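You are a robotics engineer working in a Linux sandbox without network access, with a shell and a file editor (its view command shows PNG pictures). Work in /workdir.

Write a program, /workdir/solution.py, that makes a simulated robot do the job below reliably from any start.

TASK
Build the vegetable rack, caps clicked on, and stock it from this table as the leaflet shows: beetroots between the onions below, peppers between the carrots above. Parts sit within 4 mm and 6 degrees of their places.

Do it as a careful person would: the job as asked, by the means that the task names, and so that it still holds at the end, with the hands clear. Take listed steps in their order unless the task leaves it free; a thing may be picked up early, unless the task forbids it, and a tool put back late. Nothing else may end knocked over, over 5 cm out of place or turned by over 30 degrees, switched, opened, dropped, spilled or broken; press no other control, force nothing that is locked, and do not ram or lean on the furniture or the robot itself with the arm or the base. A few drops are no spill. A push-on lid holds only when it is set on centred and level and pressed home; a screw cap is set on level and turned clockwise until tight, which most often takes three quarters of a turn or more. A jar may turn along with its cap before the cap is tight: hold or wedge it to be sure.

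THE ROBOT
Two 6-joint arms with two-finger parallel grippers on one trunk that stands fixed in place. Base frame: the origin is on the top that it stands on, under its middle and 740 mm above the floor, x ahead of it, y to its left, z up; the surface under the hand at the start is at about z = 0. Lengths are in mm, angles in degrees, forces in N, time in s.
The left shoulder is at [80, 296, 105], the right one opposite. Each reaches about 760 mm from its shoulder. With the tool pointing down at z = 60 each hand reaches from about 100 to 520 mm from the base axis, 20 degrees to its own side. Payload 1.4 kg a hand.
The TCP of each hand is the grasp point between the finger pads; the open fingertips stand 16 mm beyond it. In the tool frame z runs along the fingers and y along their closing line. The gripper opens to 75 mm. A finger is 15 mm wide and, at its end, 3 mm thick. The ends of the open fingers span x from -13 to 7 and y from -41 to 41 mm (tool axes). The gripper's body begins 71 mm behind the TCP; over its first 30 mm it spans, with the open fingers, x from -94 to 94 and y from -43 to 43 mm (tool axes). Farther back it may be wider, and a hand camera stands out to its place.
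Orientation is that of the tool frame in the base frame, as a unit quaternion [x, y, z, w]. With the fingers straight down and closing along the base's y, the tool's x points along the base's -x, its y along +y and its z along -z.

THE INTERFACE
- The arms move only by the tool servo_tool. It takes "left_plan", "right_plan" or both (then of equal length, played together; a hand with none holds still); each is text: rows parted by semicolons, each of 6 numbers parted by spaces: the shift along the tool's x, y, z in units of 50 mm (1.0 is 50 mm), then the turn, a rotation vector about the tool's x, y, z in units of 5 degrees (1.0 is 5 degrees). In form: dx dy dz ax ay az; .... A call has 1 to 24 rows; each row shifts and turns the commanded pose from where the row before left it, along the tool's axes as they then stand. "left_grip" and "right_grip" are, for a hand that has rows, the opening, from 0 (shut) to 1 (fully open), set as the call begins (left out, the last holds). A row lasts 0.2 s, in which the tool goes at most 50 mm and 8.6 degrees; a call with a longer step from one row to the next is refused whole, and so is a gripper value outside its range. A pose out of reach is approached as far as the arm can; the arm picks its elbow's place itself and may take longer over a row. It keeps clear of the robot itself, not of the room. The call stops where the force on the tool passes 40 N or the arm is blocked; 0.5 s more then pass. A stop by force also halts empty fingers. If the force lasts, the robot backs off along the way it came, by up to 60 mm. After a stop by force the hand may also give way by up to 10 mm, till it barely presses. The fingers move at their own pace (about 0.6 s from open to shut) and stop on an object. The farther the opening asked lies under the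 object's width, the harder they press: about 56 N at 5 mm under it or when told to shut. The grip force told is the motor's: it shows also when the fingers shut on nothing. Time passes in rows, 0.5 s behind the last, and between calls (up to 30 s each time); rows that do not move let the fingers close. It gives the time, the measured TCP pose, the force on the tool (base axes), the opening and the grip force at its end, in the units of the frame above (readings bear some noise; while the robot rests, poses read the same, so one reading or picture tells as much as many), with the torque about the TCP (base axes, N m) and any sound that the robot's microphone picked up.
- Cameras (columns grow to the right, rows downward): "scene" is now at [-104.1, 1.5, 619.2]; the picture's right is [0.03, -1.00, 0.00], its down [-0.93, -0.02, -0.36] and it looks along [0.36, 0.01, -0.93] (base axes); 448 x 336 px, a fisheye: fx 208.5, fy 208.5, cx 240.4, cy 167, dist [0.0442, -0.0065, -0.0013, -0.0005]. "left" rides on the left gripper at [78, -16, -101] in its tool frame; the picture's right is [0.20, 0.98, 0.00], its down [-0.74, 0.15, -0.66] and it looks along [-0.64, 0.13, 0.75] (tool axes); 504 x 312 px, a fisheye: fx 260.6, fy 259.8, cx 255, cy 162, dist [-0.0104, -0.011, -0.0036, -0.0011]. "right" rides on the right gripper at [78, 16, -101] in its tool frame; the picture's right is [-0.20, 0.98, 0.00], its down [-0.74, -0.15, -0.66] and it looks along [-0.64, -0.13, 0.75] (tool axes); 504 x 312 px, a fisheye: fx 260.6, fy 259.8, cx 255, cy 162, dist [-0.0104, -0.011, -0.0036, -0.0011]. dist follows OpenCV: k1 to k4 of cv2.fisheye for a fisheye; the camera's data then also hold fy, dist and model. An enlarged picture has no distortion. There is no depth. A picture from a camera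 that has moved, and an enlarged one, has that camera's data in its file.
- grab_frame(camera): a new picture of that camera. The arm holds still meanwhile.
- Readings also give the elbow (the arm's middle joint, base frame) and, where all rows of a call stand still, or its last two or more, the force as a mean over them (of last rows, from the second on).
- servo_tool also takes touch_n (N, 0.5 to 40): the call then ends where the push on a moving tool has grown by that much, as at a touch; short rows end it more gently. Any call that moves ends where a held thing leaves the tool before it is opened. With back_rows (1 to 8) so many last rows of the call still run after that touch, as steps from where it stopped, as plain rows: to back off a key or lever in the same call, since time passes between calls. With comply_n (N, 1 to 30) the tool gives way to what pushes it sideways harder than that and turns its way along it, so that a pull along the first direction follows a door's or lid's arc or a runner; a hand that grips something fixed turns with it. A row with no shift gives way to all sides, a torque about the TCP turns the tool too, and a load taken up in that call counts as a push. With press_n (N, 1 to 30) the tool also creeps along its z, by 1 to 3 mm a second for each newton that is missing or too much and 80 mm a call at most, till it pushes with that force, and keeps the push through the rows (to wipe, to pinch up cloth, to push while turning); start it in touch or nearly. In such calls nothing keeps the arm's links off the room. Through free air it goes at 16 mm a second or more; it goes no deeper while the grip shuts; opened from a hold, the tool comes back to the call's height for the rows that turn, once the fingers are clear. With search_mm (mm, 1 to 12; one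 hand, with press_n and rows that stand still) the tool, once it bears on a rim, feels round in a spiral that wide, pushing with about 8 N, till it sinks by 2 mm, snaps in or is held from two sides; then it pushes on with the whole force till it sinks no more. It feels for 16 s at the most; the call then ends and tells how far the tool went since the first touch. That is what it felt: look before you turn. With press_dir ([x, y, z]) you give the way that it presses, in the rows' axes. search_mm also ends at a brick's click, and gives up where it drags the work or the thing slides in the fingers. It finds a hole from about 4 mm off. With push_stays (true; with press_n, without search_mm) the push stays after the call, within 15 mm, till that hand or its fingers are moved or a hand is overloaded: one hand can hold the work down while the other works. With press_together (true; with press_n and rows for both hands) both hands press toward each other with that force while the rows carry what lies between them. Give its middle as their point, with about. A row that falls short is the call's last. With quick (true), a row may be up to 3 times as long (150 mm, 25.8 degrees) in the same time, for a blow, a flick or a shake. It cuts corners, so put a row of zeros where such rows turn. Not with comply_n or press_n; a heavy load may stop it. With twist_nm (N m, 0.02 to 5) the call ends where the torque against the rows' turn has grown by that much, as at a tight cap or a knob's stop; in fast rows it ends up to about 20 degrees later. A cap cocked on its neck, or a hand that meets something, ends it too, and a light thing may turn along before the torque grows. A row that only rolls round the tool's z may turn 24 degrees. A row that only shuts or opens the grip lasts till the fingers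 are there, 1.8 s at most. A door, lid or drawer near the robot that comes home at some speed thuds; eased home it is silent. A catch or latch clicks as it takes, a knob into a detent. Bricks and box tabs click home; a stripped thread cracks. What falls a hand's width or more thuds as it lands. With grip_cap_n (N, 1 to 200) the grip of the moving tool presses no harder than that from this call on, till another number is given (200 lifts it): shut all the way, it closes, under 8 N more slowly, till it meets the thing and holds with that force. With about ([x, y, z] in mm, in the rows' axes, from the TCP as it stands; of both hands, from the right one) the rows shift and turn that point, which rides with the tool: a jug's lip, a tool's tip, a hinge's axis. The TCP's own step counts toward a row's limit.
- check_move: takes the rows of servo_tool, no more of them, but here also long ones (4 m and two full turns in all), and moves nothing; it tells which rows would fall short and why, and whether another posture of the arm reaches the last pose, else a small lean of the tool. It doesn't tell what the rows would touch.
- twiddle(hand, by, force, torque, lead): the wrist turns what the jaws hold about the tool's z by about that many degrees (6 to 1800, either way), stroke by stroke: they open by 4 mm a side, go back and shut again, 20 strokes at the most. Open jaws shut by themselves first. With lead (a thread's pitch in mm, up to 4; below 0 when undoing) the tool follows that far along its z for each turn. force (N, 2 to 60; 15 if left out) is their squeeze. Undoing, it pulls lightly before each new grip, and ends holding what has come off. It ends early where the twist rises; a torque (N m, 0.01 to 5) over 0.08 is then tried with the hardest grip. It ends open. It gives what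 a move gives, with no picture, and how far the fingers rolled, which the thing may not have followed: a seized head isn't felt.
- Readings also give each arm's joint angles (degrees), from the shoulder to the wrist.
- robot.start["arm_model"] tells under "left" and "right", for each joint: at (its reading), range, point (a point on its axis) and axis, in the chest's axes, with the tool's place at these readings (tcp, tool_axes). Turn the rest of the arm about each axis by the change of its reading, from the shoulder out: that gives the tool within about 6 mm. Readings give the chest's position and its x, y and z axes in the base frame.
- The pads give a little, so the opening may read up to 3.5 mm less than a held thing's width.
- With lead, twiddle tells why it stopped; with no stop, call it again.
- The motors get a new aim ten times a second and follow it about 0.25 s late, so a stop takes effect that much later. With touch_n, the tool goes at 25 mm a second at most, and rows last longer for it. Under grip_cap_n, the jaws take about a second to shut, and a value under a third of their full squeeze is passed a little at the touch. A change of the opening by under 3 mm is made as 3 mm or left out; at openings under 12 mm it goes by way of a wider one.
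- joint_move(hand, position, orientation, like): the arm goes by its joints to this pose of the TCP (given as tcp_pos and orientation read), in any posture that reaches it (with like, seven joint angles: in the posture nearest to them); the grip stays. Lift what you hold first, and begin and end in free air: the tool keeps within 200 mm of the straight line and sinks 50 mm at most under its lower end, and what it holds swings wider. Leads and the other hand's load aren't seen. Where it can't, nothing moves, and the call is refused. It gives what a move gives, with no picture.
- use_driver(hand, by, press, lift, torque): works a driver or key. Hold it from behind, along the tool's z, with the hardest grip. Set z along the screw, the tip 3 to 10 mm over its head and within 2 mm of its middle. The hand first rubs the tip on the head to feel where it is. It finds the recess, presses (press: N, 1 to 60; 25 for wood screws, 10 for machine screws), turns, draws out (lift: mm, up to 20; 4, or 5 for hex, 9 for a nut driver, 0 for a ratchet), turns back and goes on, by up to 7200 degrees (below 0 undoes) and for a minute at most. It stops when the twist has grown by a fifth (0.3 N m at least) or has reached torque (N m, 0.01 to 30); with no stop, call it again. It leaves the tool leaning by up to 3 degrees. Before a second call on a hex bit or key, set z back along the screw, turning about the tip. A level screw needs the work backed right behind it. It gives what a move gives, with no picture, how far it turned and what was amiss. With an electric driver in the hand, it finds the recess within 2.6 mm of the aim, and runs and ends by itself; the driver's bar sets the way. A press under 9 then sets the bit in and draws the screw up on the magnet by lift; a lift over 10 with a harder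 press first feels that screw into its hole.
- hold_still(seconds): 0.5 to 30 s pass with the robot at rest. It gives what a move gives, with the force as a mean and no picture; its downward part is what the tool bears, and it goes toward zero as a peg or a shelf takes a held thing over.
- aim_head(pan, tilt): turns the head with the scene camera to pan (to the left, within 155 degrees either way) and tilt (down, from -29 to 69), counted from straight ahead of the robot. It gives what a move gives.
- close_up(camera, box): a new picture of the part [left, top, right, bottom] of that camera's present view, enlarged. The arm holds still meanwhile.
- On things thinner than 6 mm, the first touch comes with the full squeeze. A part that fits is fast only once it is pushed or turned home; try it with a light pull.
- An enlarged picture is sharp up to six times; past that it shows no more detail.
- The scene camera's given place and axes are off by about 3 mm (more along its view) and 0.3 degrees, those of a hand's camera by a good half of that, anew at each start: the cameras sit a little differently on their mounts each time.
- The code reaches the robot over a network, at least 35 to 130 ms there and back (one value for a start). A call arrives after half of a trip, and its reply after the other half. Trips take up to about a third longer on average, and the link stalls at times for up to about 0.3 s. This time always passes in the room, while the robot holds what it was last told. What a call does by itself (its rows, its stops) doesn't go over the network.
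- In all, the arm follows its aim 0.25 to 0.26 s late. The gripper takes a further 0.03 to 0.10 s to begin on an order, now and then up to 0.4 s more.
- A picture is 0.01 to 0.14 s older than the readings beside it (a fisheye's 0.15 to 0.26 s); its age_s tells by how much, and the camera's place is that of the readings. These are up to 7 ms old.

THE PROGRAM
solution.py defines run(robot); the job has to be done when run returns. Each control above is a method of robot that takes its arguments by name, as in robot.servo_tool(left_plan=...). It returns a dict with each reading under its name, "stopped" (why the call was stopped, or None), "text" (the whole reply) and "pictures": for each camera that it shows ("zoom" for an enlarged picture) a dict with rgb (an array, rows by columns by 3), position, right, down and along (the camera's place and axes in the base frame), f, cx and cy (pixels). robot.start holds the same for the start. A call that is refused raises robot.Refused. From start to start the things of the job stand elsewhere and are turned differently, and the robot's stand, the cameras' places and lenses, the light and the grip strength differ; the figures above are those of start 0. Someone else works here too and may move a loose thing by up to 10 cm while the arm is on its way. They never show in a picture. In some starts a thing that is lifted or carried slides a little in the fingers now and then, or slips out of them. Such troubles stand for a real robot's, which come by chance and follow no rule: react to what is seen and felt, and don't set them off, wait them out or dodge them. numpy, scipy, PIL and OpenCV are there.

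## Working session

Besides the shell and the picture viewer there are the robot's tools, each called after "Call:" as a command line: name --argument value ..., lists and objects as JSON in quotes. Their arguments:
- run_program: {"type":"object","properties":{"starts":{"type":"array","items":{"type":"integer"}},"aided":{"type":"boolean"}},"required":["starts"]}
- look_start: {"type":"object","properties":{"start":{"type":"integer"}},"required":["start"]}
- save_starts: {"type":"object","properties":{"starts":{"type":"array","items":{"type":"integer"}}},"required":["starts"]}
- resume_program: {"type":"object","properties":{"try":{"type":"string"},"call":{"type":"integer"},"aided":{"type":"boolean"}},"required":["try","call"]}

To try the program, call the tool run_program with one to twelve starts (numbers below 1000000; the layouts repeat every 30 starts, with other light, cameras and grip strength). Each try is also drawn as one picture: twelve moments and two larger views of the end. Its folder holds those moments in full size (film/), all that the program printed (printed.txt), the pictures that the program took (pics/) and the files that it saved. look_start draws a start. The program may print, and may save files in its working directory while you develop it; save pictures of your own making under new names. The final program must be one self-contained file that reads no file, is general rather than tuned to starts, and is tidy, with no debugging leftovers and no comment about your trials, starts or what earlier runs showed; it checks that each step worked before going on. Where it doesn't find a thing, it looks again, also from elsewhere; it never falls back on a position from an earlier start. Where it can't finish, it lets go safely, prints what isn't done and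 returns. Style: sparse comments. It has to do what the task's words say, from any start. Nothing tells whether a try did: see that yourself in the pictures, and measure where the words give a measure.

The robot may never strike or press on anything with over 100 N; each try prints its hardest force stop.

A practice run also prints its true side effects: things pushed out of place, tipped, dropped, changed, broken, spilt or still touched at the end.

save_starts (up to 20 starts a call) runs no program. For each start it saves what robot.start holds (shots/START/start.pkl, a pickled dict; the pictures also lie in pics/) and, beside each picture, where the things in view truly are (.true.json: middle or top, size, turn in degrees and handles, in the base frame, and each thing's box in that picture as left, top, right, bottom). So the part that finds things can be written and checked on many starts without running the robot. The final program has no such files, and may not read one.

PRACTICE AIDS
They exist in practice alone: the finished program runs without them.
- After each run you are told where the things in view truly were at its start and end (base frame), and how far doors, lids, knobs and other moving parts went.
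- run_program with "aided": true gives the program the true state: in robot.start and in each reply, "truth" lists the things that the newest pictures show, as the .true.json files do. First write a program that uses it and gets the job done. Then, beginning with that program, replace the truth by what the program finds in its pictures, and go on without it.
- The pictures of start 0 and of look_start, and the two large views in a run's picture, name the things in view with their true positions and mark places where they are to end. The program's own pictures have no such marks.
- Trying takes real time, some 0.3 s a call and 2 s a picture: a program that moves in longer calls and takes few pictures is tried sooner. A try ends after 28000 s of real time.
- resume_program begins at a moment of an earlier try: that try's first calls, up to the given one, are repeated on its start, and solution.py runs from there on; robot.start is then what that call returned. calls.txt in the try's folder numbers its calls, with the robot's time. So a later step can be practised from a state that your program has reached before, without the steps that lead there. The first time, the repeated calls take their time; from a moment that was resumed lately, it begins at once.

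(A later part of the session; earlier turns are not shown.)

```bash
cd /workdir && cat src/p1_geometry.py src/p4_plan.py
```

```text
"""Builds the vegetable rack and stocks it as the leaflet shows.

Lengths are in mm and angles in degrees. A pose is a 4 x 4 matrix, and a step
is a shift followed by a rotation vector, both along the world's axes.
"""
import contextlib
import copy
import itertools

import cv2
import numpy as np
from scipy.optimize import linear_sum_assignment
from scipy.sparse.csgraph import dijkstra
from scipy.spatial.transform import Rotation

norm = np.linalg.norm


class Setback(Exception):
    """A step did not work out; the table has to be looked at again."""


# ---------------------------------------------------------------- geometry

def shift(x=0.0, y=0.0, z=0.0):
    place = np.stack(np.broadcast_arrays(x, y, z), -1)
    pose = np.tile(np.eye(4), place.shape[:-1] + (1, 1))
    pose[..., :3, 3] = place
    return pose


def turn(axis, angle):
    i, j = {"x": (1, 2), "y": (2, 0), "z": (0, 1)}[axis]
    angle = np.radians(angle)
    pose = np.tile(np.eye(4), np.shape(angle) + (1, 1))
    pose[..., i, i] = pose[..., j, j] = np.cos(angle)
    pose[..., j, i] = np.sin(angle)
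    pose[..., i, j] = -np.sin(angle)
    return pose


def inv(pose):
    return np.linalg.inv(pose)


def apply(pose, points):
    return np.asarray(points) @ np.swapaxes(pose[..., :3, :3], -1, -2) + pose[..., None, :3, 3]


def unit(vectors):
    return vectors / (norm(vectors, axis=-1, keepdims=True) + 1e-12)


def stepped(pose, step):
    step = np.asarray(step, float)
    spin = Rotation.from_rotvec(step[..., 3:].reshape(-1, 3), degrees=True).as_matrix()
    result = shift(*np.moveaxis(pose[..., :3, 3] + step[..., :3], -1, 0))
    result[..., :3, :3] = spin.reshape(step.shape[:-1] + (3, 3)) @ pose[..., :3, :3]
    return result


def step_between(a, b):
    spin = b[..., :3, :3] @ np.swapaxes(a[..., :3, :3], -1, -2)
    angles = Rotation.from_matrix(spin.reshape(-1, 3, 3)).as_rotvec(degrees=True)
    return np.concatenate([b[..., :3, 3] - a[..., :3, 3], angles.reshape(spin.shape[:-1])], -1)


def distance(a, b):
    return norm(a[..., :3, 3] - b[..., :3, 3], axis=-1)


def tilt(pose):
    return np.degrees(np.arccos(np.clip(pose[..., 2, 2], -1, 1)))


def heading(pose):
    return np.degrees(np.arctan2(pose[..., 1, 0], pose[..., 0, 0]))


def levelled(pose, height):
    return shift(pose[0, 3], pose[1, 3], height) @ turn("z", heading(pose))


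def grid(*axes):
    return np.array(list(itertools.product(*axes)), float)


def span(reach, pitch):
    count = int(reach / pitch)
    return pitch * np.arange(-count, count + 1)


def spread(frame, sigmas):
    """Covariance of a step, from sigmas along and about the axes of frame."""
    gain = np.kron(np.eye(2), frame[:3, :3]) * sigmas
    return gain @ gain.T


def carried(cover, source, target):
    """The covariance of a step of source, as it shows at target."""
    gain = np.eye(6)
    gain[:3, 3:] = np.radians(np.cross(np.eye(3), target[:3, 3] - source[:3, 3]).T)
    return gain @ cover @ gain.T


def slopes(function, at, size=0.01):
    """Derivative of a pose with respect to each of its parameters, as steps."""
    return step_between(function(at), function(at + size * np.eye(len(at)))).T / size


def ramp(value, zero, one):
    return np.clip((value - zero) / (one - zero), 0, 1)


# ---------------------------------------------------------------- planning

WEIGHTS = {"onion": 0.7, "beetroot": 0.6, "pepper": 0.6, "carrot": 0.6, "cap": 0.0, "post": 0.3,
           "green": 1.5, "yellow": 1.5}


def solid(pose, half=(0, 0, 0), radius=0.0):
    """A box with rounded edges; it may be as thin as a rod or a ball."""
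    return pose, half, radius


def rod(a, b, radius):
    axis = np.subtract(b, a)
    pose = shift(*np.add(a, b) / 2) @ turn("z", np.degrees(np.arctan2(axis[1], axis[0])))
    return solid(pose @ turn("y", np.degrees(np.arctan2(norm(axis[:2]), axis[2]))), (0, 0, norm(axis) / 2), radius)


def basket_solids(lug_foot):
    a, b, _ = basket_wall(31, 1)
    solids = [solid(shift(z=FLOOR / 2), (a - 4, b - 4, FLOOR / 2))]
    for side in range(4):
        along, out = (b, a) if side % 2 else (a, b)
        solids.append(solid(turn("z", 90 * side) @ shift(0, out, 31) @ turn("x", -5.65), (along - 4, 0, 29), 2.2))
    for x, y in LUGS:
        solids.append(solid(shift(x, y, (lug_foot + RIM) / 2), (8, 8, (RIM - lug_foot) / 2 - 4), 4))
        solids.append(solid(shift(np.sign(x) * (a - 3), np.sign(y) * (b - 3), 31), (0, 0, 26), 5))
    return solids


SOLIDS = {
    "green": basket_solids(0),
    "yellow": basket_solids(RING_FOOT),
    "holder": [solid(shift(z=18), (117, 22, 18)), solid(shift(z=3), (120, 32, 3))],
    "tray": [solid(shift(z=2), (150, 126, 2))] + [solid(turn("z", 90 * side) @ shift(0, out, 8), (along, 3, 4), 4)
                                                 for side, (along, out) in enumerate(((152, 130), (130, 152)) * 2)],
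    "post": [rod((0, 0, 7), (0, 0, SHOULDER - 5), 7.5), rod((0, 0, SHOULDER), (0, 0, POST_LENGTH - 4), 4.8)],
    "cap": [solid(shift(z=9), (5, 5, 3), 6)],
    "onion": [solid(shift(), radius=26), rod((0, 0, 0), (0, 0, 27), 6)],
    "beetroot": [solid(shift(), radius=24)],
    "pepper": [rod((0, 0, -10), (0, 0, -2), 26.5), rod((0, 0, 0), (0, 0, 33), 6)],
    "carrot": [rod((-0.5, -2.5, 0), (-2, 0, 60), 14.6), rod((4.5, -0.5, -65), (0, -3, -10), 10.5)],
}
LOADS = {
    **dict.fromkeys(BASKETS, np.vstack([
        balls(9, span(100, 25), span(66, 22), [9]), balls(11, LUGS[::2, 0], LUGS[:2, 1], [54]),
        np.insert(rounded_loop(110, 75, 14, 55)[::2], 3, 9, axis=1)])),
    "post": bead_line((0, 0, 7), (0, 0, POST_LENGTH - 6), 8, 14),
    "cap": balls(12, [0], [0], [10]),
    "onion": balls(26, [0], [0], [0]),
    "beetroot": balls(24, [0], [0], [0]),
    "pepper": balls(26, [0], [0], (-11, 0)),
    "carrot": CARROT[1:8, [1, 2, 0, 3]] + (0, 0, 0, 1),
}


class Thing:
    """A thing of the job, or a slot for one. If it has a base, it rides on that."""

    def __init__(self, kind, local=None, base=None, score=1.0):
        self.kind, self.local, self.base, self.score = kind, local, base, score
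        self.tries, self.mends, self.allowance = 0, 0, np.zeros(3)

    @property
    def pose(self):
        return self.local if self.base is None else self.base.pose @ self.local

    @pose.setter
    def pose(self, pose):
        self.local = pose if self.base is None else inv(self.base.pose) @ pose

    @property
    def place(self):
        return self.pose[:3, 3]

    @property
    def points(self):
        return apply(self.pose, SHAPES[self.kind].points)

    def rest_on(self, base):
        pose, self.base = self.pose, base
        self.pose = pose

    def solids(self):
        return [(self.pose @ pose, half, radius) for pose, half, radius in SOLIDS[self.kind]]


class Space:
    """What an arm has to keep clear of, and from where the head watches."""

    def __init__(self, solids, eye=None):
        self.eye = eye
        poses, halves, radii = zip(*solids)
        back = inv(np.array(poses)).astype(np.float32)
        self.axes, self.origins = back[:, :3, :3].transpose(2, 1, 0).reshape(3, -1), back[:, :3, 3].T
        self.halves, self.radii = np.array(halves, np.float32).T, np.array(radii, np.float32)

    def gaps(self, centres, radii):
        """Least gap from each set of balls to each solid."""
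        result = []
        for part in np.array_split(centres.astype(np.float32), len(centres) // 40 + 1):
            local = (part.reshape(-1, 3) @ self.axes).reshape(part.shape + (len(self.radii),))
            beyond = np.abs(local + self.origins) - self.halves
            gap = np.sqrt((np.maximum(beyond, 0) ** 2).sum(2)) + np.minimum(beyond.max(2), 0)
            result.append((gap - np.float32(radii)[:, None]).min(1) - self.radii)
        return np.vstack(result)

    def sight_gap(self, eyes, points):
        share = np.linspace(0.02, 1, 50)[:, None]
        lines = points[..., None, :] + share * (eyes - points)[..., None, :]
        return self.gaps(lines.reshape(-1, len(share), 3), np.zeros(len(share))).min(1)


def sweep(arm, angles, opening, load=None):
    """Centres and radii of the balls of an arm and its load, and the gap between its own parts."""
    groups = arm.body(angles, opening)
    if load is not None:
        groups.append((apply(arm.pose_at(angles), load[:, :3]), load[:, 3]))
    near, near_radii = (np.concatenate(part, axis) for part, axis in zip(zip(*groups[:3]), (1, 0)))
    far, far_radii = (np.concatenate(part, axis) for part, axis in zip(zip(groups[7], *groups[10:]), (1, 0)))
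    own = norm(far[:, :, None] - near[:, None], axis=-1) - far_radii[:, None] - near_radii
    centres, radii = (np.concatenate(part, axis) for part, axis in zip(zip(*groups), (1, 0)))
    foot = norm(centres[:, len(near_radii):] - arm.foot[:3, 3] - (0, 0, 70), axis=-1) - radii[len(near_radii):] - 75
    return centres, radii, 3 * np.minimum(own.min((1, 2)) - 8, foot.min(1) - 12)


def load_of(kind, grip):
    return np.c_[apply(grip, LOADS[kind][:, :3]), LOADS[kind][:, 3]]


def clearance(arm, space, angles, opening, load=None):
    centres, radii, own = sweep(arm, angles, opening, load)
    return np.minimum(space.gaps(centres, radii).min(1), own)


def strain(arm, space, poses, opening, costs, weight=1.0, ample=14.0):
    """Adds to costs what speaks against each tool pose: joints near their ends and narrow gaps."""
    costs = np.array(costs, float)
    live = np.flatnonzero(np.isfinite(costs))
    angles = arm.angles_for(poses[live])
    leeway = arm.leeway(angles)
    wrist = chain(arm.side, np.nan_to_num(angles))[2]
    good = (leeway > 2.5) & (norm(wrist[:, :2, 3], axis=1) > 70) & (angles[:, 2] > 25)
    costs[live[~good]] = np.inf
    live, angles = live[good], angles[good]
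    if len(live):
        centres, radii, own = sweep(arm, angles, opening)
        gaps = np.c_[space.gaps(centres, radii), own]
        awkward = 2 * ramp(leeway[good], 10, 2) ** 2 + 0.3 * ((angles[:, 4] - 90) / 45) ** 2
        awkward += 2 * ramp(distance(poses[live], arm.foot), 480, 750) ** 2 + 4 * ramp(angles[:, 2], 55, 25) ** 2
        awkward += sum(2.5 * np.exp(-(norm(angles - sore, axis=1) / 18) ** 2) for sore in arm.sore)
        narrow = 4 * (np.maximum(1 - gaps / ample, 0) ** 4).sum(1)
        costs[live] += np.where(gaps.min(1) < 0.3, np.inf, weight * (awkward + narrow))
    return costs


def screening(arm, eye, tools, opening, points):
    """For each tool pose, the share of its points that the arm hides from the eye."""
    centres, radii, _ = sweep(arm, arm.angles_for(tools), opening)
    rays = unit(points - eye)
    along = np.minimum((centres - eye) @ np.swapaxes(rays, 1, 2), norm(points - eye, axis=-1)[:, None])
    gaps = norm((centres - eye)[:, :, None] - along[..., None] * rays[:, None], axis=-1) - radii[:, None]
    return ramp(gaps.min(1), 9, 0).mean(1)


class Router:
    """Finds ways for an arm with its load, as lists of joint angles."""

    def __init__(self, arm, space, opening, rng):
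        self.arm, self.space, self.opening, self.rng = arm, space, opening, rng
        self.load = load_of(arm.held.kind, arm.grip) if arm.held else None

    def gaps(self, angles):
        return clearance(self.arm, self.space, angles, self.opening, self.load) - (0 if self.arm.views else 25)

    def way_out(self, angles):
        """From a narrow place to where there is room, in short steps through the widest gap."""
        arm, rng = self.arm, self.rng
        ways, ranks, gaps = angles[None, None], np.zeros(1), self.gaps(angles[None])
        for stride in (12, 16, 20, 25, 30, 30, 35, 35, 35):
            if gaps[0] > 30:
                break
            parents = rng.integers(len(ways), size=400)
            spins = rng.normal(size=(400, 3)) * rng.uniform(size=(400, 1)) ** 2 / 6
            steps = stride * np.c_[unit(rng.normal(size=(400, 3)) + (0, 0, 0.5)), spins]
            trials = arm.angles_for(stepped(arm.pose_at(ways[parents, -1]), steps))
            good = (arm.leeway(trials) > 3) & (trials[:, 2] > 20)
            if not good.any():
                break
            parents, trials = parents[good], trials[good]
            gaps = np.minimum(self.gaps(trials), 35)
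            ranks = 0.5 * ranks[parents] + gaps + 0.15 * distance(arm.pose_at(trials), arm.pose_at(angles))
            best = np.argsort(-ranks)[:30]
            for share in (0.33, 0.67):
                between = self.gaps(trials[best] + share * (ways[parents[best], -1] - trials[best]))
                ranks[best] += 2 * np.minimum(between - gaps[best], 0)
            best = best[np.argsort(-ranks[best])[:8]]
            ways = np.concatenate([ways[parents[best]], trials[best, None]], 1)
            ranks, gaps = ranks[best], gaps[best]
        return list(ways[0])

    def way_between(self, start, goal, margin, count):
        """A way through random postures that keeps a margin, less of it near its ends; or None."""
        arm, rng, ends = self.arm, self.rng, np.array([start, goal])
        end_gaps, end_centres = self.gaps(ends), sweep(arm, ends, self.opening, self.load)[0]

        def clear(angles):
            centres = sweep(arm, angles, self.opening, self.load)[0]
            away = norm(centres[:, None] - end_centres, axis=-1).max(-1)
            needed = np.minimum(margin, (end_gaps - 1.5 + 0.12 * away).min(1))
            wrist = turn("z", arm.side * angles[:, 0]) @ chain(arm.side, angles)[2]
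            return (self.gaps(angles) >= needed) & (wrist[:, 0, 3] > 45)

        def length(a, b):
            return norm((a - b) * (7, 7, 6, 4, 3, 2), axis=-1)

        line = start + np.clip(rng.uniform(-0.4, 1.4, (count, 1)), 0, 1) * (goal - start)
        line[:, 1:] += rng.uniform(size=(count, 1)) ** 3 * (PARK - line)[:, 1:]
        noise = rng.normal(size=(count, 6)) * (10, 16, 18, 8, 6, 10) * rng.uniform(0.2, 0.7 + count / 600, (count, 1))
        noise[:, 3] -= noise[:, 1] + noise[:, 2] + np.abs(noise[:, 3])
        lifts = arm.angles_for(shift(z=np.array([25, 50, 90, 140])) @ arm.pose_at(ends)[:, None])
        nodes = np.vstack([*lifts, line + noise, PARK])
        nodes[:, 3] = np.minimum(nodes[:, 3], HIGH[3] - 6)
        nodes = nodes[arm.leeway(nodes) > 3]
        nodes = np.vstack([ends, nodes[clear(nodes)]])
        lengths = length(nodes[:, None], nodes)
        weights, checked = lengths + lengths ** 2 / 3000 + 60, set()
        for _ in range(count * count // 700):
            before = dijkstra(weights, indices=1, return_predecessors=True)[1]
            path = [0]
            while path[-1] > -1 and path[-1] != 1:
                path.append(before[path[-1]])
            if path[-1] != 1:
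                break
            for a, b in zip(path, path[1:]):
                if (a, b) not in checked:
                    between = np.linspace(nodes[a], nodes[b], int(lengths[a, b] / 12) + 3)[1:-1]
                    fine = clear(between)
                    if not fine.all():
                        weights[a, b] = weights[b, a] = 0
                        weights[length(nodes, between[~fine][0]) < 40] *= 1.15
                        break
                    checked.add((a, b))
            else:
                return list(nodes[path[1:-1]])
        return None

    def route(self, goal):
        out, back = [self.arm.angles], [goal]
        for margin, count in ((30, 200), (30, 350), (18, 450), (18, 650), (9, 800), (6, 1000)):
            middle = self.way_between(out[-1], back[-1], margin, count)
            if middle is not None:
                return out[1:] + middle + back[::-1]
            out, back = self.way_out(out[0]), self.way_out(goal)
        self.arm.sore.append(goal)
        raise Setback("no free way")


class Handling:
    """How a kind of thing is held: tool poses in its own frame with their costs, openings and squeeze.

    The loaded hand comes and goes straight up and down, by lift where it takes the thing and by drop at its place.
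    """

    def __init__(self, grips, costs, width, wide, loose, squeeze, lift, drop, turns=np.arange(0, 360, 10)):
        self.grips, self.costs, self.turns = grips, costs, turn("z", turns)
        self.width, self.wide, self.loose, self.squeeze = width, wide, loose, squeeze
        self.lift, self.drop = lift, drop

    def opening_for(self, thing):
        return self.wide if thing.base is None else self.loose + 2


def round_handling(width, height, leans):
    pitch, lean = grid(np.arange(40, 141, 10), leans).T
    grips = shift(z=height) @ facing(0, pitch, lean) @ shift(1, 0, -6)
    costs = ((pitch - 85) / 35) ** 2 + (lean / 22) ** 2
    return Handling(grips, costs, width, width + 17, width + 9, 22, 45, 45)


def post_handling():
    pitch = np.r_[np.arange(15, 86, 5), np.arange(95, 166, 10)]
    height = np.maximum(POST_LENGTH - 48 / np.sin(np.radians(pitch)), 105)
    costs = ((pitch - 70) / 40) ** 2
    return Handling(shift(z=height) @ facing(0, pitch) @ shift(2, 0, -2), costs, 15, 42, 30, 200, 45, 64)


def cap_handling():
    pitch = np.arange(40, 141, 5)
    tip = 16 * np.sin(np.radians(pitch)) + np.where(pitch < 90, 7, -6) * np.cos(np.radians(pitch))
    back = (tip + 2.5 - 11) / np.sin(np.radians(pitch))
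    grips = shift(z=11) @ facing(0, pitch) @ shift(z=-back)
    return Handling(grips, ((pitch - 90) / 28) ** 2, 22, 42, 32, 200, 40, 26)


def on_carrot(along, half=8):
    """A level frame in a carrot, halfway between two of its sections."""
    a, b = (np.array([np.interp(along + end, CARROT[:, 0], CARROT[:, k]) for k in (1, 2)]) for end in (-half, half))
    return shift(*(a + b) / 2, along) @ turn("x", np.degrees(a[1] - b[1]) / (2 * half)) @ turn("y", -90)


def carrot_handling():
    pitch, bearing, along, lean = grid(np.arange(45, 136, 7.5), (0, 180), span(40, 20), span(17, 8.5)).T
    grips = on_carrot(along) @ shift(z=1) @ turn("x", lean) @ facing(bearing, pitch) @ shift(1, 0, -10)
    return Handling(grips, ((pitch - 85) / 35) ** 2 + ((along - 15) / 50) ** 2, 26, 46, 34, 22, 32, 45, (0,))


def carrot_pushes():
    """Tool poses with the straight edges of both fingers against a carrot's side, their tips just off the floor."""
    pitch, side = grid(np.arange(50, 91, 2.5), (-1, 1)).T
    depth = 16 - (9.5 + 13.5 * np.cos(np.radians(pitch))) / np.sin(np.radians(pitch))
    return on_carrot(12, 35) @ facing(-92.4 * side, pitch) @ shift(-20.4, 0, -depth), 4 * ramp(pitch, 75, 55) ** 2


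def basket_handling():
    pitch, flip, along, side = grid(np.arange(40, 141, 5), (0, 180), (-25, -12, 0, 12, 25), (0, 90, 180, 270)).T
    short = side % 180 > 0
    wall = turn("z", side) @ shift(0, np.where(short, *basket_wall(50, 0.7)[:2]), 50) @ turn("x", -5.65)
    grips = wall @ shift(x=along) @ facing(flip, pitch)
    return Handling(grips, ((pitch - 90) / 35) ** 2 + (along / 18) ** 2 + short, 3, 34, 22, 200, 40, 42, (0,))


HANDLING = {
    "onion": round_handling(51, 0, (-30, -15, 0, 15, 30)),
    "beetroot": round_handling(46, 0, (-30, -15, 0, 15, 30)),
    "pepper": round_handling(52, 2, (0,)),
    "carrot": carrot_handling(),
    "cap": cap_handling(),
    "post": post_handling(),
    **dict.fromkeys(BASKETS, basket_handling()),
}
(PUSHES, PUSH_COSTS), PUSH_OPENING = carrot_pushes(), 68
# Points of the fitted parts that the head should see as they go home.
WATCHED = {"post": grid([0], [0], (-14, 0, 40, 80)), "cap": grid([0], [0], (-12, 2)), "yellow": np.c_[LUGS, [RIM] * 4]}


def fits_between(kind, opening):
    width = HANDLING[kind].width
    return max(0.8 * width - 3, 1.2) < opening < 1.2 * width + 3


class Visit:
    """The hand at a thing: the thing's pose, the tool's pose on it, and where the empty hand waits."""

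    def __init__(self, pose, tool, hover, cost):
        self.pose, self.tool, self.hover, self.cost = pose, tool, hover, cost


def visits(arm, space, kind, poses, grips, opening, rise, costs, placing=False):
    """For each grip the best visit to a thing that is at one of the poses; costs go by grip and pose."""
    handling = HANDLING[kind]
    costs = np.repeat(np.broadcast_to(costs, (len(grips), len(poses))), len(handling.turns))
    poses = (poses[:, None] @ handling.turns).reshape(-1, 4, 4)
    tools = (poses @ grips[:, None]).reshape(-1, 4, 4)
    costs = np.where(arm.leeway(arm.angles_for(shift(z=rise) @ tools)) > 2.5, costs, np.inf)
    costs = strain(arm, space, tools, opening, costs)
    live = np.flatnonzero(np.isfinite(costs))
    if placing and kind in WATCHED and len(live):
        points = apply(shift(z=rise) @ poses[live % len(poses)], WATCHED[kind])
        costs[live] += 2.5 * screening(arm, space.eye, shift(z=rise) @ tools[live], opening, points)
        if kind == "cap":
            costs[live] += 5 * ramp(arm.leeway(arm.pressing(arm.angles_for(tools[live]), 22)), 2, -8)
    table = costs.reshape(len(grips), -1)
    table[table > np.sort(table)[:, :6].max(1, keepdims=True)] = np.inf
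    for share in (0, 0.5, 1):
        costs = strain(arm, space, shift(z=share * rise) @ tools, handling.width, costs, weight=0.25)
    ways = [tools @ shift(z=-65), shift(z=65) @ tools, shift(z=40) @ tools @ shift(z=-35)]
    options = np.array([costs + extra for extra in (0, 0.3, 0.15)])
    for k, way in enumerate(ways):
        for share in (0.3, 0.6, 1):
            options[k] = strain(arm, space, tools + share * (way - tools), opening, options[k], weight=0.2)
    best = options.min(0).reshape(len(grips), -1).argmin(1)
    result = []
    for k, index in enumerate(best):
        n = k * len(poses) + index
        way = options[:, n].argmin()
        result.append(Visit(poses[index], tools[n], ways[way][n], options[way, n]))
    return result


def picks(arm, space, thing):
    handling = HANDLING[thing.kind]
    return visits(arm, space, thing.kind, thing.pose[None], handling.grips, handling.opening_for(thing),
                  handling.lift, handling.costs[:, None])


def places(arm, space, kind, goals, grips, costs):
    handling = HANDLING[kind]
    return visits(arm, space, kind, goals, grips, handling.loose, handling.drop, costs, placing=True)
```

```bash
cd /workdir && cat src/p3_arm.py; cat dev/drop.py; cat dev/harness.py
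```

```text
# -------------------------------------------------------------------- arms

LOW = np.array([-148, -88, 2, -88, 25, -118.0])
HIGH = np.array([173, 118, 175, 88, 155, 118.0])
PARK = np.array([22, -38, 93, -2, 90, 0.0])
FRICTION = np.array([0.25, 0.55, 0.5, 0.28, 0.42, 0.4])
STIFFNESS = np.array([80, 80, 80, 10, 10, 10.0])
PLAY = np.array([0.17, 0.1, 0.1, 0.1, 0.1, 0.1])
WIDEST = 75.0

# An arm's errors: joint offsets, a step of its foot, a step of its camera, sag per N m in three joints.
USUAL_ERRORS = np.r_[np.zeros(10), -0.6, np.zeros(7), 0.06, 0.07, 0.4]
ERROR_SIGMAS = np.r_[[0.9] * 3, [3.2] * 3, [3.5] * 3, [0.4] * 3, [1.8] * 3, [0.2] * 3, 0.04, 0.03, 0.22]


def balls(radius, *axes):
    centres = grid(*axes)
    return np.c_[centres, np.full(len(centres), radius)]


def bead_line(a, b, radius, count):
    return np.c_[np.linspace(a, b, count), np.full(count, radius)]


# The robot as groups of balls (x, y, z, radius). A finger's y counts from its pad.
FINGER = np.vstack([balls(thick / 2, xs, [thick / 2], [z]) for z, thick, xs in (
    (14.5, 3, (-5, 0, 5.5)), (8, 5.5, (-10, -3, 4)), (-1, 8.5, (-17, -7, 3)), (-12, 12, (-25, -12, 1)),
    (-24, 16, (-34, -18, -1)), (-37, 21, (-45, -24, -3.5)), (-52, 28, (-85, -59, -33, -7)))])
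SPOKES = unit(grid(*[(-1, 0, 1)] * 3))
LINKS = (
    (0, bead_line((0, 0, 100), (0, 0, 264), 48, 4)),
    (1, bead_line((0, 0, 0), (50, 0, 50), 46, 2)),
    (1, bead_line((50, 0, 60), (245, 0, 60), 44, 5)),
    (2, np.array([(-40, 0, 15, 42), (0, 0, 0, 36), (0, 0, 45, 36), (0, 0, 78, 35)])),
    (3, balls(33, [-44], [0], (-108, -138))),
    (3, balls(14, (-81, -56, -31, -7), (-35, -12, 12, 35), [-74])),
)


def chain(side, angles):
    """Frames of the upper arm, forearm, wrist and tool, counted from the arm's foot."""
    a = np.moveaxis(angles, -1, 0)
    upper = turn("z", -side * a[0]) @ shift(20, 0, 105) @ turn("y", a[1])
    fore = upper @ shift(z=264) @ turn("y", a[2] - 90)
    wrist = fore @ shift(245, 0, 60) @ turn("y", a[3]) @ shift(x=74)
    hand = wrist @ turn("z", side * (a[4] - 90)) @ turn("x", -side * a[5])
    return upper, fore, wrist, hand @ shift(166.3, 0, -44) @ turn("y", 90)


def solve(side, pose):
    """Joint angles for a tool pose counted from the arm's foot; nan out of reach."""
    hand = pose @ turn("y", -90) @ shift(-166.3, 0, 44)
    x, y, z = np.moveaxis(hand[..., :3, 3], -1, 0)
    bearing = np.degrees(np.arctan2(y, x))
    local = turn("z", -bearing) @ hand
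    pitch = np.arctan2(-local[..., 2, 0], local[..., 0, 0])
    yaw = np.degrees(np.arcsin(np.clip(local[..., 1, 0], -1, 1)))
    roll = np.degrees(np.arctan2(-local[..., 1, 2], local[..., 1, 1]))
    out, up = np.hypot(x, y) - 20 - 74 * np.cos(pitch), z - 105 + 74 * np.sin(pitch)
    reach = np.hypot(out, up)
    cosine = (264 ** 2 + reach ** 2 - 245 ** 2 - 60 ** 2) / (2 * 264 * reach)
    lean = np.arctan2(out, up) - np.arccos(np.where(np.abs(cosine) < 1, cosine, np.nan))
    fore = np.arctan2(60, 245) - np.arctan2(up - 264 * np.cos(lean), out - 264 * np.sin(lean))
    lean, fore, pitch = np.degrees([lean, fore, pitch])
    return np.stack([-side * bearing, lean, fore - lean + 90, pitch - fore, 90 + side * yaw, -side * roll], -1)


def facing(bearing, pitch, lean=0.0):
    """A tool orientation: pitch 90 points down, lean tips the fingers' closing line."""
    return turn("z", bearing) @ turn("x", lean) @ turn("y", np.add(pitch, 90))


def sag(raw, errors):
    wrist = 1.45 * np.cos(np.radians(raw[..., 1:4].sum(-1) - 90))
    elbow = wrist + 5.5 * np.cos(np.radians(raw[..., 1:3].sum(-1) - 104))
    shoulder = elbow + 8.9 * np.sin(np.radians(raw[..., 1]))
    bent = np.stack([shoulder, elbow, wrist], -1) * errors[..., 18:]
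    return errors[..., :6] + bent @ np.eye(6)[1:4]


def camera_pose(picture):
    pose = shift(*picture["position"])
    pose[:3, :3] = Rotation.from_matrix(np.c_[picture["right"], picture["down"], picture["along"]]).as_matrix()
    return pose


def eased(count):
    share = np.arange(1, count + 1) / count
    return share - 0.8 * np.sin(2 * np.pi * share) / (2 * np.pi)


class Arm:
    """One arm. Raw angles are the motors' readings; all other angles and poses are true ones."""

    def __init__(self, robot, name):
        self.robot, self.name = robot, name
        self.side = 1 if name == "left" else -1
        self.nominal_foot = shift(60, 300 * self.side)
        self.views, self.outings, self.sore = [], 0, []
        self.held = self.grip = self.refuge = None
        self.clicks, self.lags = 0, np.array([-FRICTION, FRICTION])
        self.aim = self.read(robot.start)
        self.adrift = True
        # The fingertips are read nearly right as they start, so the errors must offset each other there.
        gain = np.eye(len(ERROR_SIGMAS))
        gain[6:9] -= slopes(lambda errors: self.tool_at(self.raw, errors), USUAL_ERRORS)[:3]
        gain[6:9, 6:9] = np.eye(3)
        self.errors, self.error_cover = gain @ USUAL_ERRORS, gain * ERROR_SIGMAS ** 2 @ gain.T
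        self.usual, self.prior = self.errors, inv(self.error_cover)
        picture = robot.start["pictures"][name]
        self.mount, self.lens = inv(self.aim) @ camera_pose(picture), Shot(picture, None, None)
        stalk = bead_line((-15, 0, -115), self.mount[:3, 3] + (7, 0, -10), 13, 6)
        self.groups = [*LINKS, (3, stalk[:-1]), (3, np.array([[*stalk[-1, :3], 24]]))]

    def read(self, reply):
        pose = shift(*reply[self.name + "_tcp_pos"])
        pose[:3, :3] = Rotation.from_quat(reply[self.name + "_orientation"]).as_matrix()
        told = np.delete(reply[self.name + "_joint angles"], 2)
        solved = solve(self.side, inv(self.nominal_foot) @ pose)
        self.raw = np.where(np.abs(solved - told) < 1, (solved + told) / 2, told)
        self.opening = reply[self.name + "_opening"]
        self.force = np.array(reply[self.name + "_ft_force"])
        self.reply = reply
        self.clicks += "snap" in reply["text"] or "click" in reply["text"]
        return pose

    # The model

    @property
    def foot(self):
        return stepped(self.nominal_foot, self.errors[6:12])

    @property
    def angles(self):
        return self.raw + sag(self.raw, self.errors)

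    @property
    def pose(self):
        return self.pose_at(self.angles)

    def pose_at(self, angles):
        return self.foot @ chain(self.side, angles)[3]

    def angles_for(self, pose):
        return solve(self.side, inv(self.foot) @ pose)

    def raw_for(self, angles):
        return angles - sag(angles - sag(angles, self.errors), self.errors)

    def leeway(self, angles):
        raw = self.raw_for(angles)
        return np.nan_to_num(np.minimum(raw - LOW, HIGH - raw).min(-1), nan=-90)

    def pressing(self, angles, force):
        """The aims with which the TCP bears down with a force."""
        heights = self.pose_at(angles[:, None] + np.eye(7, 6))[..., 2, 3]
        return angles + np.degrees(np.degrees(heights[:, 6:] - heights[:, :6]) * force / 1000 / STIFFNESS)

    def tool_at(self, raw, errors):
        return stepped(self.nominal_foot, errors[..., 6:12]) @ chain(self.side, raw + sag(raw, errors))[3]

    def camera_at(self, raw, errors):
        return self.tool_at(raw, errors) @ stepped(self.mount, errors[..., 12:18])

    def camera_slopes(self, raw):
        """How the errors show in the camera's pose, and what the joints' play adds to it."""
        rates = slopes(lambda errors: self.camera_at(raw, errors), self.errors)
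        play = rates[:, :6] * PLAY
        return rates, play @ play.T + np.diag([0.3, 0.3, 0.3, 0.05, 0.05, 0.05]) ** 2

    def learn(self, raw, camera, cover):
        """Refits the errors with one more camera pose that is known from a picture."""
        self.views.append((raw, camera, cover))
        for _ in range(3):
            info, pull = self.prior, self.prior @ (self.usual - self.errors)
            for raw, camera, cover in self.views[-40:] + self.views[:-40][:8]:
                rates, noise = self.camera_slopes(raw)
                miss = step_between(self.camera_at(raw, self.errors), camera)
                weight = inv(noise + cover)
                if len(self.views) > 5:
                    weight /= 1 + miss @ weight @ miss / 40
                info, pull = info + rates.T @ weight @ rates, pull + rates.T @ weight @ miss
            self.error_cover = inv(info)
            self.errors = self.errors + self.error_cover @ pull

    def body(self, angles, opening):
        """The arm's groups of balls in the world."""
        frames = [self.foot @ frame for frame in chain(self.side, angles)]
        finger = FINGER + (0, opening / 2, 0, 0)
        groups = self.groups + [(3, finger), (3, finger * (1, -1, 1, 1))]
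        return [(apply(frames[k], group[:, :3]), group[:, 3]) for k, group in groups]

    def hulls(self, margin):
        return [(centres[:, None] + (radii[:, None, None] + margin) * SPOKES).reshape(-1, 3)
                for centres, radii in self.body(self.angles, self.opening)]

    # Moving

    def play(self, raws, opening=None, **options):
        """Runs through raw angles, one to a row."""
        poses = self.nominal_foot @ chain(self.side, np.clip(raws, LOW, HIGH))[3]
        if opening is not None:
            options[self.name + "_grip"] = float(np.clip(opening / WIDEST, 0, 1))
        for first in range(0, len(poses), 24):
            part = poses[first:first + 24]
            steps = step_between(np.eye(4), inv(np.concatenate([[self.aim], part[:-1]])) @ part)
            rows = ";".join(" ".join(f"{value:.5f}" for value in row) for row in steps / np.repeat([50, 5], 3))
            now = self.read(self.robot.servo_tool(**{self.name + "_plan": rows}, **options))
            self.aim = part[-1]
            if self.reply["stopped"]:
                self.aim, self.adrift = now, True
                raise Setback(self.reply["stopped"])
            if "out of reach" in self.reply["text"]:
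                self.adrift = True
                raise Setback("the arm fell short")

    def aimed(self):
        return solve(self.side, inv(self.nominal_foot) @ self.aim)

    def anchor(self):
        """Makes the robot's aim known again; the arm has to be in free air."""
        try:
            self.read(self.robot.joint_move(hand=self.name, position=self.aim[:3, 3].tolist(),
                                            orientation=Rotation.from_matrix(self.aim[:3, :3]).as_quat().tolist()))
            self.adrift = False
        except self.robot.Refused:
            pass

    def follow(self, path, pace, **options):
        """Goes along path(share), a curve of raw angles, in rows of at most pace mm."""
        count = 2
        while True:
            raws = path(np.r_[0, eased(count)][:, None])
            if np.isnan(raws).any():
                raise Setback("out of reach")
            poses = chain(self.side, raws)[3]
            steps = step_between(poses[:-1], poses[1:])
            if max(norm(steps[:, :3], axis=1).max() / pace, norm(steps[:, 3:], axis=1).max() / 7.5) <= 1:
                break
            if count == 23:
                self.follow(lambda share: path(share / 2), pace, **options)
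                return self.follow(lambda share: path(0.5 + share / 2), pace, **options)
            count += 1
        self.play(np.vstack([raws[1:], raws[-1]]), **options)

    def swing(self, angles, pace=45, **options):
        self.lags = (self.lags + (-FRICTION, FRICTION)) / 2
        start, end = self.aimed(), self.raw_for(angles) + self.lead()
        self.follow(lambda share: start + share * (end - start), pace, **options)

    def lead(self, force=(0, 0, 0), at=None):
        """How far the joints' aims must lead so that the hand bears its load and pushes with force at a point."""
        loads = [(self.pose[:3, 3] if at is None else at, force)]
        if self.held:
            loads.append(((self.pose @ self.grip)[:3, 3], (0, 0, WEIGHTS[self.held.kind])))
        rates = slopes(self.pose_at, self.angles)
        torque = sum(np.degrees(rates[:3].T @ push) + rates[3:].T @ np.cross(point - self.pose[:3, 3], push)
                     for point, push in loads)
        return np.degrees(torque / 1000 / STIFFNESS)

    def lag(self, sense):
        """How far the joints trail their aims as they turn backward (-1) or forward (1)."""
        return self.lags[0] + (self.lags[1] - self.lags[0]) * (sense + 1) / 2

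    def slide(self, pose, pace=14):
        """Moves the tool in a straight line."""
        start = self.pose
        step = step_between(start, pose)
        before = self.aimed() - self.raw
        ends = self.angles_for(stepped(start, np.array([[0.7], [1]]) * step))
        after = self.lead() + self.lag(np.tanh((ends[1] - ends[0]) / 0.08))

        def path(share):
            return self.raw_for(self.angles_for(stepped(start, share * step))) + before + share * (after - before)

        self.follow(path, pace)

    def settle(self, pose, point=(0, 0, 0), within=1.0, tries=5):
        """Creeps up on a pose in free air, learning the lags, until a point of the tool is close enough."""
        goal = self.raw_for(self.angles_for(pose))
        for attempt in range(tries):
            miss = apply(pose, [point])[0] - apply(self.pose, [point])[0]
            if norm(miss * (1, 1, 0.4)) < within:
                break
            if attempt and norm(miss) > 12:
                self.adrift = True
                raise Setback("the hand is held up")
            sense = np.sign(goal - self.raw) * (np.abs(goal - self.raw) > 0.09)
            self.swing_raw(goal + self.lead() + self.lag(sense), 5)
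            gains = np.where(sense == [[-1], [1]], 0.8, 0.25) * np.abs(sense)
            self.lags = np.clip(self.lags + gains * np.clip(goal - self.raw, -0.5, 0.5), -1.6, 1.6)

    def insist(self, pose, way):
        """Adds to the aim, against a light resistance, until the tool has come as far as a pose along a way."""
        goal = self.raw_for(self.angles_for(pose))
        for _ in range(7):
            if (pose - self.pose)[:3, 3] @ way > 1:
                self.swing_raw(self.aimed() + 0.4 * np.clip(goal - self.raw, -1.2, 1.2), 2)

    def swing_raw(self, end, pace=3):
        start = self.aimed()
        self.follow(lambda share: start + share * (end - start), pace)

    def lean(self, pose, force, point):
        """Aims at a pose and bears down on a point with a force, without pushing it sideways."""
        self.swing_raw(self.raw_for(self.angles_for(pose)) + self.lead((0, 0, -force), point), 8)

    def fingers(self, opening, **options):
        self.play([self.aimed()], opening, **options)
        self.play([self.aimed()])

    def look(self, points=None, margin=25):
        """A picture from the hand's camera, enlarged round points if there are any."""
        self.lens.pose = self.camera_at(self.raw, self.errors)
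        if points is None:
            picture = self.robot.grab_frame(camera=self.name)["pictures"][self.name]
        else:
            picture = self.robot.close_up(camera=self.name, box=self.lens.box(points, margin))["pictures"]["zoom"]
        self.raw = solve(self.side, inv(self.nominal_foot) @ camera_pose(picture) @ inv(self.mount))
        rates, noise = self.camera_slopes(self.raw)
        shot = Shot(picture, self.camera_at(self.raw, self.errors), noise + rates @ self.error_cover @ rates.T)
        return shot.without(self.hulls(1.5)[-2:])
def main(robot):
    j=Job(robot);j.unfold();j.recover();T=j.table
    for a in j.arms: j.calibrate(a)
    g=T.green;spots=[s for s in T.free_spots(g) if 55<distance(s.pose,g.pose)<110]
    spots.sort(key=lambda s:-distance(s.pose,g.pose))
    if spots:
        w=cheapest(j.transfers(g,spots[:20]));j.take(w);j.deliver(*j.destination());j.recover()
    for n,kind in enumerate(('cap','cap','cap','pepper','pepper','post','post')):
        try:
            things=[t for t in T.loose(kind) if t.score<2]
            o=[(p.cost,id(p),a,t,p) for a in j.arms for t in things for p in picks(a,T.space(a,t),t)]
            c,_,a,t,p=min(o);t.score=3
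            j.take(Transfer(t,t,a,p,p))
            if not a.held: continue
            if n%2:
                way=unit((g.place-t.place)*(1,1,0))*(45 if kind=='post' else 10)
                a.slide(shift(*way+(0,0,25))@a.pose)
            a.fingers(60);a.held=None;T.forget(t);a.refuge=None
            j.park(a);robot.grab_frame(camera='scene')
            say('DROPPED',kind,true(t))
        except Setback as e: say('SETBACK',e);j.recover()
    j.recover();snapshot(j)
run=harness(main)


# ---- development harness
import pickle, time, traceback, os
np.set_printoptions(precision=1, suppress=True, linewidth=170)
LOG = []
NAMES = {'green': 'green basket', 'yellow': 'yellow basket', 'post': 'rack post', 'onion': 'red onion', 'beetroot': 'beetroot',
         'pepper': 'green pepper', 'carrot': 'carrot', 'cap': 'post cap'}
class Spy:
    def __init__(s, r):
        s._r = r; s.Refused = r.Refused; s.start = dict(r.start); s.n = s.calls = 0; s.truth = {}; s.clock = 0
    def __getattr__(s, name):
        f = getattr(s._r, name)
        def g(**kw):
            r = f(**kw); s.n += 1; s.calls += 1; s.clock = r.get('clock', s.clock)
            LOG.append((s.n, name, kw, {k: v for k, v in r.items() if k not in ('pictures', 'truth')}, [a.aim for a in JOB[0].arms] if JOB else None))
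            if r.get('truth'):
                s.truth = r['truth']
                for t in (s.truth['things'] if isinstance(s.truth, dict) else s.truth):
                    if 'basket' in t['name']: TRUEB[t['name'].split()[0]] = t
            t = r.get('text', '')
            for line in t.split('\n'):
                if any(w in line.lower() for w in ('sound', 'click', 'thud', 'heard')): say('TEXT', line[:200])
            if r.get('stopped'): say('STOPPED', r['stopped'])
            return r
        return g
JOB = []; SPY = []; TRUEB = {}
OUT = open('log.txt', 'w')
def say(*a):
    builtins.print('[%d %.0fs]' % (SPY[0].n, SPY[0].clock), *a, flush=True, file=OUT)
    if a[0].startswith(('SETBACK', 'END', 'STOPPED')): builtins.print('[%d %.0fs]' % (SPY[0].n, SPY[0].clock), *[str(x)[:90] for x in a], flush=True)
def short(T): return '(%.1f %.1f %.1f h%.1f t%.1f)' % (*T[:3, 3], heading(T), tilt(T))
_fit = Shot.fit
KIND = {id(v): k for k, v in SHAPES.items()}
def fit(self, shape, pose, cover, start=None, reaches=(6, 4, 3, 2, 2)):
    r = _fit(self, shape, pose, cover, start, reaches); k = KIND[id(shape)]
    say('   fit', k, 'cam%d' % self.size[0], 'm%.2f' % r[2], short(r[0]), 'moved', step_between(pose, r[0]), 'sd', np.sqrt(np.diag(r[1])))
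    im = cv2.resize(self.rgb[:, :, ::-1].astype(np.uint8), None, fx=1.5, fy=1.5, interpolation=cv2.INTER_CUBIC)
    hid = cv2.resize(self.hidden, im.shape[1::-1], interpolation=cv2.INTER_NEAREST)
    cv2.drawContours(im, cv2.findContours(hid, cv2.RETR_LIST, cv2.CHAIN_APPROX_SIMPLE)[0], -1, (255, 0, 255), 1)
    for u in self.outline(shape, r[0])[1]: cv2.circle(im, tuple(np.round(((u + .5) * 1.5 - .5) * 16).astype(int)), 14, (255, 255, 0), -1, cv2.LINE_AA, 4)
    cv2.imwrite('f%03d_%s.jpg' % (SPY[0].n, k), im)
    return r
Shot.fit = fit
_learn = Arm.learn
def learn(self, raw, camera, cover):
    b = step_between(self.camera_at(raw, self.errors), camera); t0 = self.pose; _learn(self, raw, camera, cover)
    say('   learn', self.name, len(self.views), 'miss', b, 'tcp moved', step_between(t0, self.pose)[:3], 'left', step_between(self.camera_at(raw, self.errors), camera))
Arm.learn = learn
def harness(main):
    def run(robot):
        spy = Spy(robot); SPY.append(spy); t0 = time.time()
        try: main(spy)
        except Exception: say(traceback.format_exc()); print(traceback.format_exc()[-300:])
        say('END real %.0fs' % (time.time() - t0))
        pickle.dump(LOG, open('log.pkl', 'wb'))
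        if JOB: pickle.dump([(a.errors, a.error_cover, a.views) for a in JOB[0].arms], open('cal.pkl', 'wb'))
    return run
_init = Job.__init__
def init(self, robot): _init(self, robot); JOB.append(self)
Job.__init__ = init
def show_table(t):
    for x in t.things + ([t.tray] if t.tray else []): say('  ', x.kind, short(x.pose), '%.2f' % x.score, *(['placed', x.local[:3, 3], 'misfit %.2f' % misfit(x, x.base), 'TRUE', truelocal(x)] if x.base else []))
    say('   room', [s[0][:3, 3] for s in t.room[2:5]], 'missing', {k: t.missing(k) for k in COUNTS if t.missing(k)})
def wrap(cls, name, after=None, before=None):
    f = getattr(cls, name)
    def g(self, *a, **k):
        if before: before(self, *a, **k)
        r = f(self, *a, **k)
        if after: after(self, r, *a, **k)
        return r
    setattr(cls, name, g)
def pitch(T): return np.degrees(np.arcsin(-T[2, 2]))
def joints(a): return np.round(np.nan_to_num(a)).astype(int)
wrap(Arm, 'slide', lambda s, r, pose, *a, **k: say('   slide z%.0f err' % pose[2, 3], step_between(pose, s.pose), 'F', s.force, 'open', s.opening, *(['part', step_between(pose @ s.grip, s.pose @ s.grip)[:3]] if s.held else [])))
wrap(Arm, 'settle', lambda s, r, pose, *a, **k: say('   settle err', step_between(pose, s.pose), 'F', s.force, *(['part', step_between(pose @ s.grip, s.pose @ s.grip)[:3]] if s.held else [])))
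wrap(Arm, 'lean', lambda s, r, pose, f, *a: say('   lean', f, 'err', step_between(pose, s.pose), 'F', s.force, 'clicks', s.clicks))
wrap(Arm, 'fingers', lambda s, r, o, **k: say('   fingers', round(o, 1), '->', s.opening, s.reply[s.name + '_grasp_force']))
wrap(Job, 'take', None, lambda s, p: say('TAKE', p.arm.name, p.thing.kind, short(p.thing.pose), '->', short(p.place.pose), 'slot' if p.slot.base else 'SPOT', 'cost %.1f %.1f pitch %.0f %.0f' % (p.pick.cost, p.cost, pitch(p.pick.tool), pitch(p.place.tool)), joints(p.arm.angles_for(p.pick.tool)), joints(p.arm.angles_for(p.place.tool))))
wrap(Job, 'advance', None, lambda s: snapshot(s))
wrap(Job, 'hunt', lambda s, r: show_table(s.table), lambda s: say('HUNT'))
wrap(Job, 'recover', lambda s, r: show_table(s.table), lambda s: (snapshot(s), say('RECOVER')))
def placed(t): say('PLACED', t.kind, short(t.pose), 'local', t.local[:3, 3] if t.base else 'LOOSE', 'misfit %.2f' % (misfit(t, t.base) if t.base else -1), 'TRUE', truelocal(t))
wrap(Job, 'deliver', lambda s, r, *a: placed(s.plan.thing))
wrap(Job, 'mend', None, lambda s, t: say('MEND', t.kind, t.local[:3, 3], 'misfit %.2f' % misfit(t, t.base), t.base.mends, 'TRUE', truelocal(t)))
wrap(Job, 'gauge', lambda s, r, a, b: say('   gauge', short(a.pose @ a.grip), 'grip moved', step_between(a.pose @ s.plan.grip, a.pose @ a.grip), 'TRUE', true(Thing(a.held.kind, a.pose @ a.grip)), true(b)[1:2] if true(b) else None))
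wrap(Job, 'lower', lambda s, r, a, b, g: say('LOWERED', r, step_between(g, a.pose @ a.grip)), lambda s, a, b, g: say('   from', step_between(g, a.pose @ a.grip)))
wrap(Job, 'nudge', None, lambda s, p: say('NUDGE', p.thing.local[:3, 3], p.arm.name, 'cost %.1f pitch %.0f' % (p.cost, pitch(p.place.tool))))
wrap(Arm, 'insist', lambda s, r, pose, w: say('   insist err', step_between(pose, s.pose), 'F', s.force))
wrap(Job, 'recheck', lambda s, r, a, t: say('   recheck', t.kind, short(t.pose), true(t)))
_route = Router.route
def route(s, goal):
    t = time.time(); r = _route(s, goal); say('   route', s.arm.name, len(r), '%.1fs' % (time.time() - t), 'gaps', s.gaps(np.array([s.arm.angles] + r))); return r
Router.route = route
import builtins, io, zlib, base64
def print(*a, **k):
    if a and a[0] == 'Looking again:': say('SETBACK', *a[1:])
    else: builtins.print(*a, **k)
STATES = {}
class Packer(pickle.Pickler):
    def persistent_id(s, o):
        if o is SPY[0]: return 'robot'
        if isinstance(o, type) and globals().get(o.__name__) is o and o.__module__ == Job.__module__: return o.__name__
        if isinstance(o, np.ndarray) and o.dtype == np.float32 and o.size > 50000: return 'none'
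        if isinstance(o, dict) and 'rgb' in o: return 'none'
class Unpacker(pickle.Unpickler):
    def persistent_load(s, i): return SPY[0] if i == 'robot' else None if i == 'none' else globals()[i]
def snapshot(j):
    b = io.BytesIO(); Packer(b).dump(j); STATES[SPY[0].calls] = zlib.compress(b.getvalue())
    pickle.dump(STATES, open('states.pkl', 'wb')); say('SNAP', SPY[0].calls)
def restore(robot):
    n, S = pickle.loads(base64.b85decode(STATE)); robot.n = robot.calls = n
    j = Unpacker(io.BytesIO(zlib.decompress(S))).load(); JOB.append(j)
    j.table.look()
    return j
CENTRE = {'post': 95, 'cap': 9, 'green': 31, 'yellow': 31}
def true(thing):
    """true minus believed centre, true yaw and tilt"""
    T = SPY[0].truth; T = T['things'] if isinstance(T, dict) and T else T
    c = [t for t in T if t['name'] == NAMES[thing.kind]]
    if c:
        near = apply(thing.pose, [[0, 0, CENTRE.get(thing.kind, 0)]])[0]
        t = min(c, key=lambda t: norm(np.array(t['centre']) - near)); return t['centre'], np.array(t['centre']) - near, t['yaw'], t['tilt']
def truelocal(thing):
    """true offset from the true slot, tilt"""
    r = true(thing)
    if not r or not thing.base or thing.base.base.kind not in TRUEB: return r
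    basket = thing.base.base; b = TRUEB[basket.kind]; yaw = heading(basket.pose) + (b['yaw'] - heading(basket.pose) + 90) % 180 - 90
    slot = shift(*b['centre'][:2], b['centre'][2] - 31) @ turn('z', yaw) @ thing.base.local
    return apply(inv(slot), [r[0]])[0] - (0, 0, CENTRE.get(thing.kind, 0)), r[2], r[3]
```

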